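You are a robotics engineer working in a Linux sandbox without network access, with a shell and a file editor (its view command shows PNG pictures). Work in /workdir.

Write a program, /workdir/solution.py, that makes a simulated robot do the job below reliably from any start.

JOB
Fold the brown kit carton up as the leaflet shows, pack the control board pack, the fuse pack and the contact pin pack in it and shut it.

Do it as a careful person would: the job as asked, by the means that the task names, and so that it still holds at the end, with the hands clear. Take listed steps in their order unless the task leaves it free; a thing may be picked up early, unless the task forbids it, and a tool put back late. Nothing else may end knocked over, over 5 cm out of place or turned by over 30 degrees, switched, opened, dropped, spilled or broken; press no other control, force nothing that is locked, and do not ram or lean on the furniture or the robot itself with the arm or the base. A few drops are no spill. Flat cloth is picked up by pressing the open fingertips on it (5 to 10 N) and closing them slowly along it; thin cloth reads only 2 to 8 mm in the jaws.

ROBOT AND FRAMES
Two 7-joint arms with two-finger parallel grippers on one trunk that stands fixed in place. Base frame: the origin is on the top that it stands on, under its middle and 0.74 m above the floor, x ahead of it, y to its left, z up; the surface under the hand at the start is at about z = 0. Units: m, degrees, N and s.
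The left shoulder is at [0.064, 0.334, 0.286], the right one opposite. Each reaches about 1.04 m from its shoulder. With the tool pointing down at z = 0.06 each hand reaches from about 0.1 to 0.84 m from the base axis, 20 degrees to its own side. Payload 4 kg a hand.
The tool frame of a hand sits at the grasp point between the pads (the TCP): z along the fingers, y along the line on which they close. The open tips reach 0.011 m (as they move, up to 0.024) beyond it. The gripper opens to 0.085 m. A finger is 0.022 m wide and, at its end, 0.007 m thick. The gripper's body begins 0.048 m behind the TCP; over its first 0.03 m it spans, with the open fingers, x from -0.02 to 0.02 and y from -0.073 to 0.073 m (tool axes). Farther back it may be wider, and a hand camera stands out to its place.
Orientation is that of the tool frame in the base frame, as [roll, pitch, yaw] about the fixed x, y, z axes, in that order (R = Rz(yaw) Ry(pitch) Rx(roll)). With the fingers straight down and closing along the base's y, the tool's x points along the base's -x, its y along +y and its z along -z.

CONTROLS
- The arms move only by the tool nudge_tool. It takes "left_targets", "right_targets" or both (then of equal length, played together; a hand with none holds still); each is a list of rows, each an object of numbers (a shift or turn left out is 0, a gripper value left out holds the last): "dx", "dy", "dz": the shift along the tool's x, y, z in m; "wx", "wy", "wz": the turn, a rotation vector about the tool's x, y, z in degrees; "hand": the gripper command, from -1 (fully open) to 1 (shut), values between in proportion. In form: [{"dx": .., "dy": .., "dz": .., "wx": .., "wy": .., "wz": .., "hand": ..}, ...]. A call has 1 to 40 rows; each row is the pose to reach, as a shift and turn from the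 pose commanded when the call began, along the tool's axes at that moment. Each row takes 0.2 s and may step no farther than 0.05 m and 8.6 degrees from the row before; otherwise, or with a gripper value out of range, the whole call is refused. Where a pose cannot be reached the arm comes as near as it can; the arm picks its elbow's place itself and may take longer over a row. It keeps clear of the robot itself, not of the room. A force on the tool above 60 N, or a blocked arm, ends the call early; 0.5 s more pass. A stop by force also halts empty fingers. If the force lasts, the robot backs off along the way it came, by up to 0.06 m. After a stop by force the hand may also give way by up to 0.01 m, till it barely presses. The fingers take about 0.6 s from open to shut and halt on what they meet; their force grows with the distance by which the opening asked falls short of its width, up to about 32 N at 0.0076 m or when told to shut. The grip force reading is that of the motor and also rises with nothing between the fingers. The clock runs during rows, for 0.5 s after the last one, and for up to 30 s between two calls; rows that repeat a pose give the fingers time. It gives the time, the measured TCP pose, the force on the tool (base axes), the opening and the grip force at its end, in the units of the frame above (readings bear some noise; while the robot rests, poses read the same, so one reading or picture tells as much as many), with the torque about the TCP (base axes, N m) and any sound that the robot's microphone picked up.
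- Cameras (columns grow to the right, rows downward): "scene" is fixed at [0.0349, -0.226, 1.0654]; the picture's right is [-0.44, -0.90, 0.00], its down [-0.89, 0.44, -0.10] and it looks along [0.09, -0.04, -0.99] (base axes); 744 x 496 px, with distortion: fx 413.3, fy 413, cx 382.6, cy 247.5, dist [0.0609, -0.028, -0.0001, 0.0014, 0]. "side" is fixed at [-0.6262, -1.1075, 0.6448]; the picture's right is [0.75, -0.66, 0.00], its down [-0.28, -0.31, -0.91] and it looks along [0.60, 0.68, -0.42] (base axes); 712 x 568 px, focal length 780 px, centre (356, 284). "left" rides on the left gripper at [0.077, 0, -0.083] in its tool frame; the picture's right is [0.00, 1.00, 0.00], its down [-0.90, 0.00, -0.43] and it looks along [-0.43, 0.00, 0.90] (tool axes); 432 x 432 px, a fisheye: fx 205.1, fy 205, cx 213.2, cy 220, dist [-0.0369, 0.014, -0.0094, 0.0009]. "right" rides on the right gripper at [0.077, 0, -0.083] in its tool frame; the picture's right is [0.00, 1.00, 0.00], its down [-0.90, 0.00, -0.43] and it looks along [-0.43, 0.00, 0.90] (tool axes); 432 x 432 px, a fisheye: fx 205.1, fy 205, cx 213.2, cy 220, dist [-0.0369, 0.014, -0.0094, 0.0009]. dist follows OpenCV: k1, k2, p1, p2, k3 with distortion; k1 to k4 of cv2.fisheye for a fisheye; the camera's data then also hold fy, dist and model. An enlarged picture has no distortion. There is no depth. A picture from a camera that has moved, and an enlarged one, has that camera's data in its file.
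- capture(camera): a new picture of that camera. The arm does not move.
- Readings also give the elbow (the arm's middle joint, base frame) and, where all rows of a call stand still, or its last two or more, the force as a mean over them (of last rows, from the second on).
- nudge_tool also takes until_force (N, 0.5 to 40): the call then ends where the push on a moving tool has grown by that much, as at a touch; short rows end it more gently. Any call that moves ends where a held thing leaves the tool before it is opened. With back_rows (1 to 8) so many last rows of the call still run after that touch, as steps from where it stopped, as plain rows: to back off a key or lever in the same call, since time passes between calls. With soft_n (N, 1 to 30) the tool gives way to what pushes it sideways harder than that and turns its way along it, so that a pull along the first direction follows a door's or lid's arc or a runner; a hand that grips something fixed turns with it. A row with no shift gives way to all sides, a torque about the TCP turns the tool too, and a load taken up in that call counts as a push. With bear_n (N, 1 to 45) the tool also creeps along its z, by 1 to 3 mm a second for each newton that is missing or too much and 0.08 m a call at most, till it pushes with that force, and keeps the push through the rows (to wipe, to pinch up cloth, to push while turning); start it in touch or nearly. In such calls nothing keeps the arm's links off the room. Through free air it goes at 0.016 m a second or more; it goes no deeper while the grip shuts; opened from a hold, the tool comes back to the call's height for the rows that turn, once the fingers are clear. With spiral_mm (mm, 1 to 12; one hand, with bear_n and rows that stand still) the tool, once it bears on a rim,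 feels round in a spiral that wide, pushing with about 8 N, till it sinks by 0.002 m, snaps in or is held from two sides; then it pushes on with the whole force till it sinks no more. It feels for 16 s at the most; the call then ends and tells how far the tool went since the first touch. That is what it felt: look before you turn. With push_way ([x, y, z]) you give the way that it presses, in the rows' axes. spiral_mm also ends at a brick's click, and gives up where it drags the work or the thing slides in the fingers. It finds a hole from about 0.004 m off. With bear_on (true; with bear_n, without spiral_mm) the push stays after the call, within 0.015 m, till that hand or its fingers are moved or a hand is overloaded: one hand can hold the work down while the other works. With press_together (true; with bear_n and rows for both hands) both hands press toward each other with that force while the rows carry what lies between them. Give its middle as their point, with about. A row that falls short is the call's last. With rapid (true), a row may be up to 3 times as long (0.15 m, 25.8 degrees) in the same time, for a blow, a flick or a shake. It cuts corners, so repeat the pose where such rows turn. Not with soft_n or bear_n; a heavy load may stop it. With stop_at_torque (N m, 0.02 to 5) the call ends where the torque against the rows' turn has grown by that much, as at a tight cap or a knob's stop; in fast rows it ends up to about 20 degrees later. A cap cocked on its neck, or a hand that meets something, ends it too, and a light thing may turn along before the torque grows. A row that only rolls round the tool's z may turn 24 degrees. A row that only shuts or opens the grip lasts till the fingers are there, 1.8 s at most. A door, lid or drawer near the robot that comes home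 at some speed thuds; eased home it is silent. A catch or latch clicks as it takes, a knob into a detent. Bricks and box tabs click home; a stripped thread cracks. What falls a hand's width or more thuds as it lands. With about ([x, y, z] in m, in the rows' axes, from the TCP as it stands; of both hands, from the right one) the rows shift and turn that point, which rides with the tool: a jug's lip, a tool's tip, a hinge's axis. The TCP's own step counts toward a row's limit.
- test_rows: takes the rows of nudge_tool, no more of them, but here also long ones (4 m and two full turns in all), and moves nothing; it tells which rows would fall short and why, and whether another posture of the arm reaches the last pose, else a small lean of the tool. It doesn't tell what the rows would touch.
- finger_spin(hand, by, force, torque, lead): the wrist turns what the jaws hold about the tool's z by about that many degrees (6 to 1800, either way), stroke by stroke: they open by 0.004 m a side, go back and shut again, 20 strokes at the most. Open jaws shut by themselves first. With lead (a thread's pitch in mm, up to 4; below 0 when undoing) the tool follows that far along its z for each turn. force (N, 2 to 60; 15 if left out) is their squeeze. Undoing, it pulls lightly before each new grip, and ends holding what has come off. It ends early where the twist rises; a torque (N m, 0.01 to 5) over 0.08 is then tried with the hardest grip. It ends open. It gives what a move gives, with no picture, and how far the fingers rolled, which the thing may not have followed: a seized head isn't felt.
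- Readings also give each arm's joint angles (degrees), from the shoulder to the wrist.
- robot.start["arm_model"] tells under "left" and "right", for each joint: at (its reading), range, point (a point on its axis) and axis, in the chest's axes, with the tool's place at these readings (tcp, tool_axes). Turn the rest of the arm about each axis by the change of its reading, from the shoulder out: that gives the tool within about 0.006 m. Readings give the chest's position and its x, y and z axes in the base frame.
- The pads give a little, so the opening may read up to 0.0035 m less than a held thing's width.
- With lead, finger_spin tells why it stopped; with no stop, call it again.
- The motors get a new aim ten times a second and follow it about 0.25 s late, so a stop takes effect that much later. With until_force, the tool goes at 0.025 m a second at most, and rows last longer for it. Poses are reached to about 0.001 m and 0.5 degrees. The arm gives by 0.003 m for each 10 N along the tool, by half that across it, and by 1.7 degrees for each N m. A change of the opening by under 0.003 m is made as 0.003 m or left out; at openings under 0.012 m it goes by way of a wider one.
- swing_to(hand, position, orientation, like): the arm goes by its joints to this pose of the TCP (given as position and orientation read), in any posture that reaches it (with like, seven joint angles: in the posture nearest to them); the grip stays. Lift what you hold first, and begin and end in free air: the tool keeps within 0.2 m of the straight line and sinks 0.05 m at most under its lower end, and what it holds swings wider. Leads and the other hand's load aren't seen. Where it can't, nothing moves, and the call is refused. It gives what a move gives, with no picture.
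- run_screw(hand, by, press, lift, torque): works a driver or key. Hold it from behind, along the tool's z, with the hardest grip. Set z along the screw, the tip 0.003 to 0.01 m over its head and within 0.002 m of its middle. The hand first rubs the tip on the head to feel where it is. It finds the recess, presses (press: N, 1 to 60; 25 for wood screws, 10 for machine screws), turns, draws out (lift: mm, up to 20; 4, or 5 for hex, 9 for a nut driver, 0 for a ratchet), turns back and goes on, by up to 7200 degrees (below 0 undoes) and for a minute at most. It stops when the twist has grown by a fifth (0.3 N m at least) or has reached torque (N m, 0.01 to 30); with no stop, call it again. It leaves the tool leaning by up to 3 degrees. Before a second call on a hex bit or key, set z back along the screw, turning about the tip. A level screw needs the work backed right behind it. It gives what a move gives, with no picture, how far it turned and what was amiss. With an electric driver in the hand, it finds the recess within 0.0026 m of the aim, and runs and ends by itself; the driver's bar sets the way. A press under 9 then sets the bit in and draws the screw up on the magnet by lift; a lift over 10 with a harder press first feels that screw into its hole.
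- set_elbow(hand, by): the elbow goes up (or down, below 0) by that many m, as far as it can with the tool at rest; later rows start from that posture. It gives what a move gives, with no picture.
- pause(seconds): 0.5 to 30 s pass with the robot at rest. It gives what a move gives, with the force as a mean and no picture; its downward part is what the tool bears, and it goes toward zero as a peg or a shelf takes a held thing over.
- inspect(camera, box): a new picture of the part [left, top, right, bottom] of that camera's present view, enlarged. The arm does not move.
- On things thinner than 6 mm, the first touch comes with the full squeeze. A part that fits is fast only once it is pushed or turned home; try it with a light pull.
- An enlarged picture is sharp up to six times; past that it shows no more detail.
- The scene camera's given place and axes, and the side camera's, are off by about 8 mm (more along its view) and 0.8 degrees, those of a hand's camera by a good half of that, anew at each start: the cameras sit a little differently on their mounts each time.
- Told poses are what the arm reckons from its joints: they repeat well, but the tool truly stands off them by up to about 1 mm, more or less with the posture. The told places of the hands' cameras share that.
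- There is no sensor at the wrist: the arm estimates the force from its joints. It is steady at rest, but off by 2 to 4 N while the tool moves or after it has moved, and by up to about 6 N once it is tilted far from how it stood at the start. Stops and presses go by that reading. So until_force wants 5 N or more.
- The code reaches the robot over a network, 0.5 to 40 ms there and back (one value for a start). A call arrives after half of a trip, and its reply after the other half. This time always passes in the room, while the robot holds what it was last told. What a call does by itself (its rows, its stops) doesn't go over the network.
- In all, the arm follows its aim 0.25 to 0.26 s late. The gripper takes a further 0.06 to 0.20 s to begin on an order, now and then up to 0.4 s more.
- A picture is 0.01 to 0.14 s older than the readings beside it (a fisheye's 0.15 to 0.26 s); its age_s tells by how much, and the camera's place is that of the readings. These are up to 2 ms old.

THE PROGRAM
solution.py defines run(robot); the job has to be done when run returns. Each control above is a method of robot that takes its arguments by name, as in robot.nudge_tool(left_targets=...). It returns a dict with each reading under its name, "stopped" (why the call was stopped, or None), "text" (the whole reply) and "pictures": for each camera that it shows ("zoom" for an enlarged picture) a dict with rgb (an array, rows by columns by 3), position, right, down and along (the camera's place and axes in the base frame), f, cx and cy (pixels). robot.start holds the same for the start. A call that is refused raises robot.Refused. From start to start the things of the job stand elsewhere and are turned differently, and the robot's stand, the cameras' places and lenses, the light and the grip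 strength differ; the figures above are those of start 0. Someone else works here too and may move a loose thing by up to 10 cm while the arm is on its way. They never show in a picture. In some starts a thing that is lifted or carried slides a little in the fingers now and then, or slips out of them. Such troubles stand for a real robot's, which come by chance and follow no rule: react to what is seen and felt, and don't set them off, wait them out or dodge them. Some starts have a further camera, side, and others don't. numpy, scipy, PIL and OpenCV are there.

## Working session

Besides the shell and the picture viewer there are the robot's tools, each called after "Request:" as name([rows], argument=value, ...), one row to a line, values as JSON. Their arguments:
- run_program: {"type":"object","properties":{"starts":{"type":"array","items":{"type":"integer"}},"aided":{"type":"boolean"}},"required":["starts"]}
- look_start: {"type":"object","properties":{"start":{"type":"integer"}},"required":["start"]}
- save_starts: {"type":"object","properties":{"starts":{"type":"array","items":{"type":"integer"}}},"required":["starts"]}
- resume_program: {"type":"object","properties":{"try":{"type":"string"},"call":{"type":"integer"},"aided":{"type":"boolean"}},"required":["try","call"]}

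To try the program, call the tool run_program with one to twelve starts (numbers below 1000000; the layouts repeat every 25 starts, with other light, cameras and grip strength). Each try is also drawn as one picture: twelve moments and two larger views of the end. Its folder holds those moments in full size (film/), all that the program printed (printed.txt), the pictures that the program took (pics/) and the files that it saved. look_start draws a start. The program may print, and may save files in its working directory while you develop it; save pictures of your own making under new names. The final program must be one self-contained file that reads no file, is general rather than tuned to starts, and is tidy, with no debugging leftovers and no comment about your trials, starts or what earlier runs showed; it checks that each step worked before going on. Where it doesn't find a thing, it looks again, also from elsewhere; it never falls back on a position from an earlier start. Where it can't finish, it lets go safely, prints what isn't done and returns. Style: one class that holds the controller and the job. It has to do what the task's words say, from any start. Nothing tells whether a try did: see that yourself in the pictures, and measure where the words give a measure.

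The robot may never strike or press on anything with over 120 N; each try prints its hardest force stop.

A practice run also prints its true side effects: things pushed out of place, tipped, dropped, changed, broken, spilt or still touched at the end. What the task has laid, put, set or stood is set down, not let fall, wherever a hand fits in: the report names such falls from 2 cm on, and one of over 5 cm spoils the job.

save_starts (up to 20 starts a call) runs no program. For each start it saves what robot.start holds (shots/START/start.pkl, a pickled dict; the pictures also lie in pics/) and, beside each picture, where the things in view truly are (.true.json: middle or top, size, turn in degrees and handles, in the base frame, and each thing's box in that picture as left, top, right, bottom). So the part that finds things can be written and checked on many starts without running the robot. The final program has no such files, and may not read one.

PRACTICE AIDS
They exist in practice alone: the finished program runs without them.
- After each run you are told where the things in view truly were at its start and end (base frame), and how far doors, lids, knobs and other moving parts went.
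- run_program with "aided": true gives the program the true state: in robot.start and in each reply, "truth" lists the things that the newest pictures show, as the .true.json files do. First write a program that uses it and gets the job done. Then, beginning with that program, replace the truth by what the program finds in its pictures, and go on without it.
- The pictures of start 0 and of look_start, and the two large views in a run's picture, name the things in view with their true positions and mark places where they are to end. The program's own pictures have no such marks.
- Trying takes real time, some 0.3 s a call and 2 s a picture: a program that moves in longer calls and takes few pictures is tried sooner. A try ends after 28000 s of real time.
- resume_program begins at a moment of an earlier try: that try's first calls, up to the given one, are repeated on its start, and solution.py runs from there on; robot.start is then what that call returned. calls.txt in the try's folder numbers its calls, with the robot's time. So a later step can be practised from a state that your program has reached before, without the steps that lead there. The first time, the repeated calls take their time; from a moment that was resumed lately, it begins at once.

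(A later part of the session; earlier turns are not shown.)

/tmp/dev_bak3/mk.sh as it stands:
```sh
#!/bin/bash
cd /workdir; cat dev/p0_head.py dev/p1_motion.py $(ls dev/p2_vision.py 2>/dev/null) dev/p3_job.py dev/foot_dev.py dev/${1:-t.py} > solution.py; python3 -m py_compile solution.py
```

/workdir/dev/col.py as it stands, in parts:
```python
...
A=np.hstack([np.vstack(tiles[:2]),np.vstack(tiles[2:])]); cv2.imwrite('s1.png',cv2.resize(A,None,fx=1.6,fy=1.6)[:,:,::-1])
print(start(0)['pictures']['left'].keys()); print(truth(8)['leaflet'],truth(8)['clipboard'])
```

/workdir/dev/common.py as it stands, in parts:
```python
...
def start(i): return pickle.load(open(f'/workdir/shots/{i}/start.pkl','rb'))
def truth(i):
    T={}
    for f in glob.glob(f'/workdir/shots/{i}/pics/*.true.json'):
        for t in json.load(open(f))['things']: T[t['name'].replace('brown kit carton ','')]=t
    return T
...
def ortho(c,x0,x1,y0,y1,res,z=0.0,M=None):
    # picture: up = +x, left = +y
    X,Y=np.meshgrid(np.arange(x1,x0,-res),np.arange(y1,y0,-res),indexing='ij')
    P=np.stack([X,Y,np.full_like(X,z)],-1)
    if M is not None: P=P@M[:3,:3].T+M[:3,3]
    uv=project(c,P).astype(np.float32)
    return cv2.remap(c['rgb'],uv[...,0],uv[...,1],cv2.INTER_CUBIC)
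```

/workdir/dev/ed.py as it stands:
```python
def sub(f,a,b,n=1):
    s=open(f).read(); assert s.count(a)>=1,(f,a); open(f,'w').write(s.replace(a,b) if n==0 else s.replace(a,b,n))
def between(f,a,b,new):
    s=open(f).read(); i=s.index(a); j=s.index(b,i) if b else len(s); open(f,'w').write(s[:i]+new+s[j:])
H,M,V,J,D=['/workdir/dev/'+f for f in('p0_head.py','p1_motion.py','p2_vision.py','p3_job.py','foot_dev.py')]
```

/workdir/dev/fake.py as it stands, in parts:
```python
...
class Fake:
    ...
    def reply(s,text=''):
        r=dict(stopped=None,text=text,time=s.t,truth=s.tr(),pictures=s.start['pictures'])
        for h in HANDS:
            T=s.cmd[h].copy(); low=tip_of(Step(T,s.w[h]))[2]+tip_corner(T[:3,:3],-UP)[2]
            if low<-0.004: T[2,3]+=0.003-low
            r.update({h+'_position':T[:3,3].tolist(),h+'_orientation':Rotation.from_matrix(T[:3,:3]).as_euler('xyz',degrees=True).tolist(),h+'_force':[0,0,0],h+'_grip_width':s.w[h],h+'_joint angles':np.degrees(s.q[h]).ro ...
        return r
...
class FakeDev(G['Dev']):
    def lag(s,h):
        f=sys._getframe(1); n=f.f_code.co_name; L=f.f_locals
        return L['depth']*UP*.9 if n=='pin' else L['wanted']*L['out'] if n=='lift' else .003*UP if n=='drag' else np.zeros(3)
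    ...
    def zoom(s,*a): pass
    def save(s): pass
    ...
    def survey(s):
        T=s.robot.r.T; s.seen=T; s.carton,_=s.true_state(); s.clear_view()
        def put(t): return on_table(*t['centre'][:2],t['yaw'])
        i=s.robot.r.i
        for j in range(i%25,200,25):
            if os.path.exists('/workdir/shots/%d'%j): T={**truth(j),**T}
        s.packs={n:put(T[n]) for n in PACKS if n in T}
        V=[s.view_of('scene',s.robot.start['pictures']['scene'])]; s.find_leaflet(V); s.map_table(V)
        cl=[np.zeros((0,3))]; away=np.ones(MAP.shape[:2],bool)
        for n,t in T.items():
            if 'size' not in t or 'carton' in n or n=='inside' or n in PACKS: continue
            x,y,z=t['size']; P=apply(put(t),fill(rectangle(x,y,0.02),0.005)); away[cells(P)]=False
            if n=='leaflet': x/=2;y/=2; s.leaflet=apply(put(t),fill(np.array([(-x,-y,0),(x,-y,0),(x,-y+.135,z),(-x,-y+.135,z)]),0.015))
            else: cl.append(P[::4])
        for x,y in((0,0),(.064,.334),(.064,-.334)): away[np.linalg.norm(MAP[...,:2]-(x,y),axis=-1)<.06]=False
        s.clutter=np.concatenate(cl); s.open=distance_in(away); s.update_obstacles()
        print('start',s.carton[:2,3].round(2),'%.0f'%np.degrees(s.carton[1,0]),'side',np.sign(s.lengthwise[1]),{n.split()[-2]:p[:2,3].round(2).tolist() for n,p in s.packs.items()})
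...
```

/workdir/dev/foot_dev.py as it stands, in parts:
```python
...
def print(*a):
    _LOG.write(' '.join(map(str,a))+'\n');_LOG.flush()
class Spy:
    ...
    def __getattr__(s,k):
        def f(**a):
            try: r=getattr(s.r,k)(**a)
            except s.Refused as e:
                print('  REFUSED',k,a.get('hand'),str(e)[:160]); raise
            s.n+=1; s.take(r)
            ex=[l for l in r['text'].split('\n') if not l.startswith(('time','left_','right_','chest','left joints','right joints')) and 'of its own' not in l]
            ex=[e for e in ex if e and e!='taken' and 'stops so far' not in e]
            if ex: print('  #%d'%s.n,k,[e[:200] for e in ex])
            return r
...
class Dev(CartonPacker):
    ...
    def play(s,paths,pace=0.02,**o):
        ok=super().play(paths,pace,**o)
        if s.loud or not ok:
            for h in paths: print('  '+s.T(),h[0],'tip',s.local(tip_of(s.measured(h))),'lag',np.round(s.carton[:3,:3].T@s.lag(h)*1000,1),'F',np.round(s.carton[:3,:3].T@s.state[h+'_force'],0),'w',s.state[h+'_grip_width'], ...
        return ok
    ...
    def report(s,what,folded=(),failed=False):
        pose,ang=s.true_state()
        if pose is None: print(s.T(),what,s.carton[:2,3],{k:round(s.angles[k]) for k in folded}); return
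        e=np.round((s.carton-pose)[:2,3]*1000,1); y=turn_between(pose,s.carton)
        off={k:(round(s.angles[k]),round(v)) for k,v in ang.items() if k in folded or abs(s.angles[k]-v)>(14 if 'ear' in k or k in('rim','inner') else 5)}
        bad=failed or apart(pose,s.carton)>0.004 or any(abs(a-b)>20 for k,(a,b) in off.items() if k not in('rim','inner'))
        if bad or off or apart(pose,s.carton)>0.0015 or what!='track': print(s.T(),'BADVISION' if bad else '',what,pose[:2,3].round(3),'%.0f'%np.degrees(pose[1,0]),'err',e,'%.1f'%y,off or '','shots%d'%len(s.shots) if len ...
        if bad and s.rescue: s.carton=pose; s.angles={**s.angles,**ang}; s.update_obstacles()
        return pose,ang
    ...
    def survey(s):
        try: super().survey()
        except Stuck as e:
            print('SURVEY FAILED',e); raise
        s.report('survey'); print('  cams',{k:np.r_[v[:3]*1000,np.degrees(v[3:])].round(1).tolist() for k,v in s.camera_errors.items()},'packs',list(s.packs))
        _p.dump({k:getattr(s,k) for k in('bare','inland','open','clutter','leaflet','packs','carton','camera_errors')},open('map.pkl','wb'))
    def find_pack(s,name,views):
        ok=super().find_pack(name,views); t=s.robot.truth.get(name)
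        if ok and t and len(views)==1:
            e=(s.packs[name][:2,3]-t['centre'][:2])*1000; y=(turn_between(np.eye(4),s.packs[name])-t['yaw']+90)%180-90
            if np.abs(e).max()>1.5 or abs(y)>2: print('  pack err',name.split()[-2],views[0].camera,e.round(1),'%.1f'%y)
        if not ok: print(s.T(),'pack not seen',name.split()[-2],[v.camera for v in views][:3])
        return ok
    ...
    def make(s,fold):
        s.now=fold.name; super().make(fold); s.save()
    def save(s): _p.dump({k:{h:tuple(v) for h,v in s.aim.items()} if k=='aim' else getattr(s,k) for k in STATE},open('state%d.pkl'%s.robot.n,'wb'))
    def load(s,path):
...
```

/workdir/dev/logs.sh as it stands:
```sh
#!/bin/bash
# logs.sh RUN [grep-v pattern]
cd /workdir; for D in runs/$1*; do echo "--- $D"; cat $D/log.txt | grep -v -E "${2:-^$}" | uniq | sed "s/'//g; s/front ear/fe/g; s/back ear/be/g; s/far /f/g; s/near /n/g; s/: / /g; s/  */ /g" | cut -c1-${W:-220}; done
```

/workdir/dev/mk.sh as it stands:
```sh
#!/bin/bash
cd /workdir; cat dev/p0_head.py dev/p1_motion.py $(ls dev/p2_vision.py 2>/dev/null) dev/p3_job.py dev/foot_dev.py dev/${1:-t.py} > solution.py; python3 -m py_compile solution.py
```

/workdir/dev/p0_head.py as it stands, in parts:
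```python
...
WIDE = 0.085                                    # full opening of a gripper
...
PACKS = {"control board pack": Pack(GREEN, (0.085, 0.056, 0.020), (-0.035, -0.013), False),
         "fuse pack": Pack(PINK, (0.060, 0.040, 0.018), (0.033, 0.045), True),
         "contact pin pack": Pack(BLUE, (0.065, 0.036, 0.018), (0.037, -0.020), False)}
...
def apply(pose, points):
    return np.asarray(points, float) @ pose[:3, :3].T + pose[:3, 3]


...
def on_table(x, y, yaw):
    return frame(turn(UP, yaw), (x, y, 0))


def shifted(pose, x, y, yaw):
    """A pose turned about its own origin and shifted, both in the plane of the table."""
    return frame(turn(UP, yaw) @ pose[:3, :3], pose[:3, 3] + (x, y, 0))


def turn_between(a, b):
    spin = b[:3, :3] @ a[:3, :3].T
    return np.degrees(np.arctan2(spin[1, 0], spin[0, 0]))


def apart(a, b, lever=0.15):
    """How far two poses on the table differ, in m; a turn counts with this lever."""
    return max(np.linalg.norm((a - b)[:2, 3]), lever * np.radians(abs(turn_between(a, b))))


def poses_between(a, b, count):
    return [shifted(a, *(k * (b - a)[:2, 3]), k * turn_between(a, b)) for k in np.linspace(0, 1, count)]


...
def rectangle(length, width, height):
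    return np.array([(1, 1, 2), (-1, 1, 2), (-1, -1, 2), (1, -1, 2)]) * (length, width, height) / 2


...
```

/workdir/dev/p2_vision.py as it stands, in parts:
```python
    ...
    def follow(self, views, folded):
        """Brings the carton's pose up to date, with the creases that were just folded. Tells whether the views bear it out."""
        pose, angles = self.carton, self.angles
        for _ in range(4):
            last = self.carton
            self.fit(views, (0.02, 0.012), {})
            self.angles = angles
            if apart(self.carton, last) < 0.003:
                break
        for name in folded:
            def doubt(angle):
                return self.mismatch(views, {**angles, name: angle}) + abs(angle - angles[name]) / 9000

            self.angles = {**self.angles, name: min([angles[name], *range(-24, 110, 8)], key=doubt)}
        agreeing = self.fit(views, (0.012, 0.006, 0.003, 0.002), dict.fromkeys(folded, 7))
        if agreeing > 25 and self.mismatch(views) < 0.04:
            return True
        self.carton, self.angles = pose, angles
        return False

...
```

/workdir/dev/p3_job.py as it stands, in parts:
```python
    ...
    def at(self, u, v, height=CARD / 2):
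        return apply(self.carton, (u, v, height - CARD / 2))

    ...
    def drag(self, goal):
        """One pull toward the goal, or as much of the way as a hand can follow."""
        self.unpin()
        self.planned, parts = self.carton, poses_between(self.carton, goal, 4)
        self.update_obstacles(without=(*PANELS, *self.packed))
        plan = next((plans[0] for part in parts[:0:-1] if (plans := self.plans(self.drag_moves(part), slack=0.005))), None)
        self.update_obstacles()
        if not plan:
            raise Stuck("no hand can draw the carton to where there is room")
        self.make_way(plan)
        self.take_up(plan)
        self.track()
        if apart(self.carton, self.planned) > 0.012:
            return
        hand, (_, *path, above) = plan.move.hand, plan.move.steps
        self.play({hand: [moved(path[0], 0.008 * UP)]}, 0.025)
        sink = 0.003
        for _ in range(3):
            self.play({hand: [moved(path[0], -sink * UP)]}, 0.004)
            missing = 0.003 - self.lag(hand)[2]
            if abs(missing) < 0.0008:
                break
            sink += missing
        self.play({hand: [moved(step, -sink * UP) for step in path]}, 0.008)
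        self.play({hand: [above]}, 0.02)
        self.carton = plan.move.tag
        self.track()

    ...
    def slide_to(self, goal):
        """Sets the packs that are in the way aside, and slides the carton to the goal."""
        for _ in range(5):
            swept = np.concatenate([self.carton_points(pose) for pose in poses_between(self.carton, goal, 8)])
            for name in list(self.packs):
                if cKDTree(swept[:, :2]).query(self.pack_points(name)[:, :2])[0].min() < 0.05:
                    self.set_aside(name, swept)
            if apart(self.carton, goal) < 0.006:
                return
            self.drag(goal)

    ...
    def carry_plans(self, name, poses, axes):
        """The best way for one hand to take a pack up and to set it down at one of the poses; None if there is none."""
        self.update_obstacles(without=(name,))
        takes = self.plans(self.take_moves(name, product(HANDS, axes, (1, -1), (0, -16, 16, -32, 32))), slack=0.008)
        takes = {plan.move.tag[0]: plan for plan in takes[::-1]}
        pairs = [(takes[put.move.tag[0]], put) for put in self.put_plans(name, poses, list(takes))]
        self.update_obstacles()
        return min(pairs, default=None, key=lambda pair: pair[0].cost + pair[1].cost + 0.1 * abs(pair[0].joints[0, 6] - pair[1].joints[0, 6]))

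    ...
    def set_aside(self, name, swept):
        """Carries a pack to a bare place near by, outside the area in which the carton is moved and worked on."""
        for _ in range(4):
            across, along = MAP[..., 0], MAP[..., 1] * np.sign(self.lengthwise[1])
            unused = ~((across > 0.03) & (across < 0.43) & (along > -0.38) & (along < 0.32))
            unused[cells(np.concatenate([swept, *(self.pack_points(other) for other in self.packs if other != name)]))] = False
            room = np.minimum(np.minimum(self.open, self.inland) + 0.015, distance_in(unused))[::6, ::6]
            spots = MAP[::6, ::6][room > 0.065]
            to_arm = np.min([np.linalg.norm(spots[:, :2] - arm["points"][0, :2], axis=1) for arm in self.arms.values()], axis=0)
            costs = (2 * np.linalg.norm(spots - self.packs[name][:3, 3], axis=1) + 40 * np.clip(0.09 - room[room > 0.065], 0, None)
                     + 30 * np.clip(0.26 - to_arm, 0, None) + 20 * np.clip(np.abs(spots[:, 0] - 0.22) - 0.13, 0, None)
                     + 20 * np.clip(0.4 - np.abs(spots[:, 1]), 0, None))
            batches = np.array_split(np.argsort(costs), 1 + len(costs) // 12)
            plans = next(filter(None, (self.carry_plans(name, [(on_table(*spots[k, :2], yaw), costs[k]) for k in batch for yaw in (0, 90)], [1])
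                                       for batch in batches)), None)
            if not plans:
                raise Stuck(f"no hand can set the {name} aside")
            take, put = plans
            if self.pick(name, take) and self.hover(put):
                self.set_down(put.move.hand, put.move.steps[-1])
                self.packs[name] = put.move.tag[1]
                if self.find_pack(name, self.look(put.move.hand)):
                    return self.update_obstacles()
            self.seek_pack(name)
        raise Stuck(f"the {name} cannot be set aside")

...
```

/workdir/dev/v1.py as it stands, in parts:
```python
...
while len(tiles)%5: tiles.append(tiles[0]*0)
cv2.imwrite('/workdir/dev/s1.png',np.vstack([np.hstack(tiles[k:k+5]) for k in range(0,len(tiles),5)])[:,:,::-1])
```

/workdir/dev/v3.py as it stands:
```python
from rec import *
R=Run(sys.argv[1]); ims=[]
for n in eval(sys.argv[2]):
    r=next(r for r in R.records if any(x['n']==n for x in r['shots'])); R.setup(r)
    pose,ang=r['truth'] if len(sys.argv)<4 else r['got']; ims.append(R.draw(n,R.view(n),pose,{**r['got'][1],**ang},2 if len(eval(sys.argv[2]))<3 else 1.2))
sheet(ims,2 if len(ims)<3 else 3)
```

```bash
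cd /workdir/dev; python3 - <<'E'
from ed import *
sub(J,"(0, -16, 16, -32, 32))), slack=0.008)","(0, -16, 16, -32, 32, -44, 44))), slack=0.008)")
sub(J,"for k in batch for yaw in (0, 90)], [1])","for k in batch for yaw in (0, 90)], axes)")
sub(J,'''        for _ in range(4):
            across, along''','''        axes = [axis for axis in (0, 1) if PACKS[name].size[axis] < WIDE - 0.015]
        for _ in range(4):
            across, along''')
E
./mk.sh; cat > w2.py <<'E'
from fake import *
np.set_printoptions(precision=3,suppress=True,linewidth=200)
tiles=[]
for i in (10,20,8,22,11,19,2,0):
    T={}
    for j in range(i,200,25):
        if os.path.exists('/workdir/shots/%d'%j): T={**truth(j),**T}
    o=[]
    for n in('leaflet','clipboard'):
        if n in T:
            t=T[n]; c=apply(on_table(*t['centre'][:2],t['yaw']),rectangle(*t['size']))[:,:2]; c=c[np.argsort(c[:,0])[:2]]; o.append('%s %s'%(n,c.round(3).tolist()))
    print(i,*o)
    im=ortho(start(i)['pictures']['scene'],-0.15,0.65,-0.75,0.5,0.0033); cv2.putText(im,str(i),(4,18),0,.6,(255,0,0),2); tiles.append(im)
cv2.imwrite('/workdir/dev/s1.png',np.vstack([np.hstack(tiles[k:k+4]) for k in (0,4)])[:,:,::-1])
E
python3 w2.py
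```

```text
10 leaflet [[0.223, -0.336], [0.245, 0.084]] clipboard [[0.194, 0.335], [0.206, 0.108]]
20 leaflet [[0.228, 0.054], [0.279, -0.363]] clipboard [[0.244, 0.385], [0.256, 0.158]]
8 leaflet [[0.245, 0.018], [0.339, -0.391]] clipboard [[0.294, 0.335], [0.306, 0.108]]
22 leaflet [[0.248, 0.028], [0.357, -0.378]] clipboard [[0.294, 0.335], [0.306, 0.108]]
11 leaflet [[0.278, -0.463], [0.293, -0.043]] clipboard [[0.294, 0.335], [0.306, 0.108]]
19 leaflet [[0.257, -0.387], [0.344, 0.023]]
2 leaflet [[0.32, -0.539], [0.349, -0.12]] clipboard [[0.294, 0.335], [0.306, 0.108]]
0 leaflet [[0.228, -0.494], [0.365, -0.097]] clipboard [[0.294, 0.335], [0.306, 0.108]]
```

View /workdir/dev/s1.png

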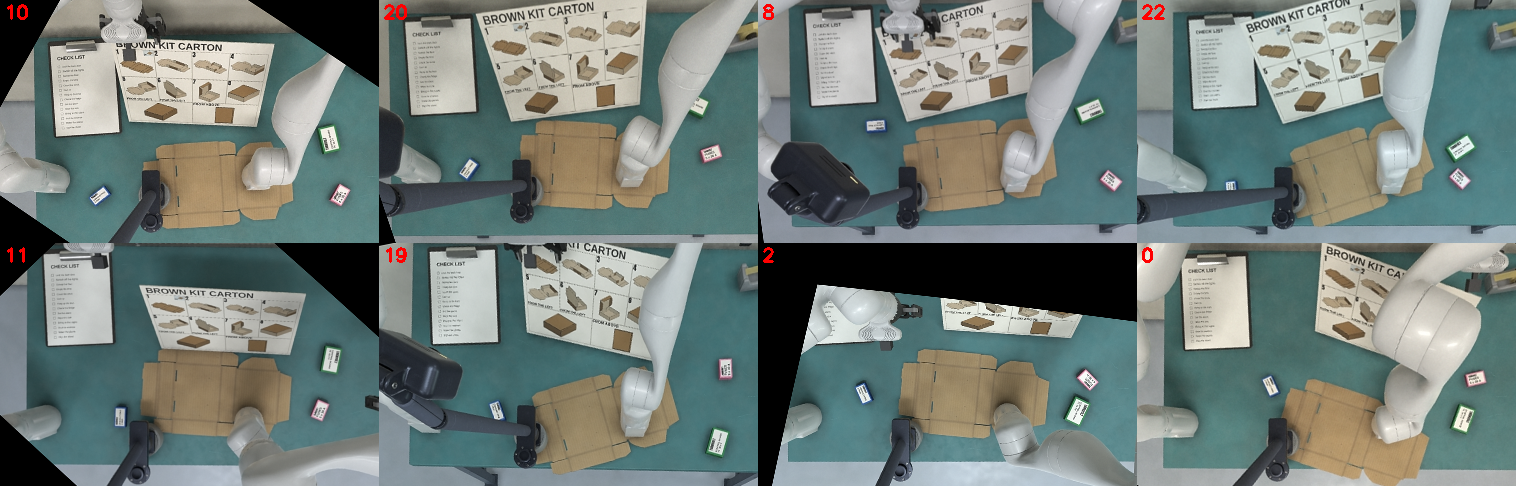

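```bash
cd /workdir/dev; python3 - <<'E'
from ed import *
sub(H,'''def poses_between(a, b, count):
    return [shifted(a, *(k * (b - a)[:2, 3]), k * turn_between(a, b)) for k in np.linspace(0, 1, count)]
''','''def toward(a, b, share):
    return shifted(a, *(share * (b - a)[:2, 3]), share * turn_between(a, b))


def poses_between(a, b, count):
    return [toward(a, b, share) for share in np.linspace(0, 1, count)]
''')
sub(J,'''as much of the way as a hand can follow."""''','''as much of the way as a hand can follow. The card lags behind the fingers."""''')
sub(J,"self.planned, parts = self.carton, poses_between(self.carton, goal, 4)","self.planned, parts = self.carton, [toward(self.carton, goal, share) for share in (1.15, 0.75, 0.4)]")
sub(J,"for part in parts[:0:-1] if","for part in parts if")
sub(J,"self.carton = plan.move.tag\n","self.carton = toward(self.carton, plan.move.tag, 0.8)\n")
sub(J,"if apart(self.carton, goal) < 0.006:","if apart(self.carton, goal) < 0.008:")
sub(D,"if bad or off or apart(pose,s.carton)>0.0015 or what!='track':","if bad or off or apart(pose,s.carton)>0.0025 or what!='track':")
sub(D,"if np.abs(e).max()>1.5 or abs(y)>2:","if np.abs(e).max()>2.5 or abs(y)>2:")
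sub(D,"print('  cams',{k:np.r_[v[:3]*1000,np.degrees(v[3:])].round(1).tolist() for k,v in s.camera_errors.items()},'packs',list(s.packs))","len(s.packs)<3 and print('packs',list(s.packs))")
sub(D,"if e and e!='taken' and 'stops so far' not in e]","if e and e!='taken' and 'stops so far' not in e and 'as much as was asked' not in e]")
sub(D,"if s.loud or not ok:","if s.loud or not ok and not o:")
sub(D,"np.round(s.carton[:3,:3].T@s.lag(h)*1000,1),'F'","np.round(s.carton[:3,:3].T@s.lag(h)*1000,1),'F'")
sub(D,"        s.now=fold.name; super().make(fold); s.save()","        s.now=fold.name; super().make(fold); s.save()\n        if fold.name in('near back ear','rim','lid'): s.zoom('side',s.at(0,0,0.03),0.17)")
E
./mk.sh; export OMP_NUM_THREADS=1 OPENBLAS_NUM_THREADS=1; (timeout 570 python3 fake.py '[1,7]' > /tmp/f1.txt 2>&1 &  timeout 570 python3 fake.py '[4]' > /tmp/f0.txt 2>&1; wait); cat /tmp/f1.txt /tmp/f0.txt | grep -v packed | cut -c1-200
```

```text
----- 1
start [0.16 0.15] 4 side 1.0 {'board': [0.09, 0.58], 'fuse': [0.27, 0.56], 'pin': [0.15, -0.26]}
#2 t2 c3 station far side [ 0.24  -0.075] 0 
#13 t19 c3 aside pin [0.26 0.69]
 fs:1.4 ns:2.9 ffe:1.0 fbe:0.6 nfe:1.4 nbe:2.4 i:2.2 f:0.3 r:0.4 f:1.9 nw:1.0 fw:2.4 b:2.2 l:2.8
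#239 t407 c21 END
----- 7
start [ 0.19 -0.02] -35 side 1.0 {'board': [0.25, 0.3], 'fuse': [0.08, 0.2], 'pin': [0.25, -0.28]}
#2 t3 c3 station far side [ 0.24  -0.075] 0 
#13 t18 c3 aside board [0.26 0.51]
#24 t34 c3 aside fuse [ 0.26 -0.51]
#35 t50 c4 aside pin [ 0.14 -0.57]
 fs:1.0 ns:2.8 ffe:1.1 fbe:0.6 nfe:1.7 nbe:2.1 i:2.2 f:0.3 r:0.4 f:1.9 nw:1.0 fw:2.4 b:2.4 l:3.1
#255 t422 c23 END
----- 4
start [0.2  0.12] 12 side -1.0 {'board': [0.17, -0.29], 'fuse': [0.02, -0.16], 'pin': [0.19, 0.46]}
#2 t3 c6 station far side [ 0.195 -0.005] 0 
#16 t21 c6 aside board [ 0.32 -0.42]
#29 t39 c8 aside fuse [0.2  0.63]
#56 t83 c17 station near side [0.195 0.075] 0 
#109 t173 c26 station near back ear [0.24  0.075] 0 
 fs:2.8 ns:3.0 ffe:1.2 fbe:1.0 nfe:1.7 nbe:2.6 i:2.2 f:0.3 r:0.4 f:1.0 nw:1.0 fw:2.5 b:2.3 l:2.9
#286 t461 c40 END
```

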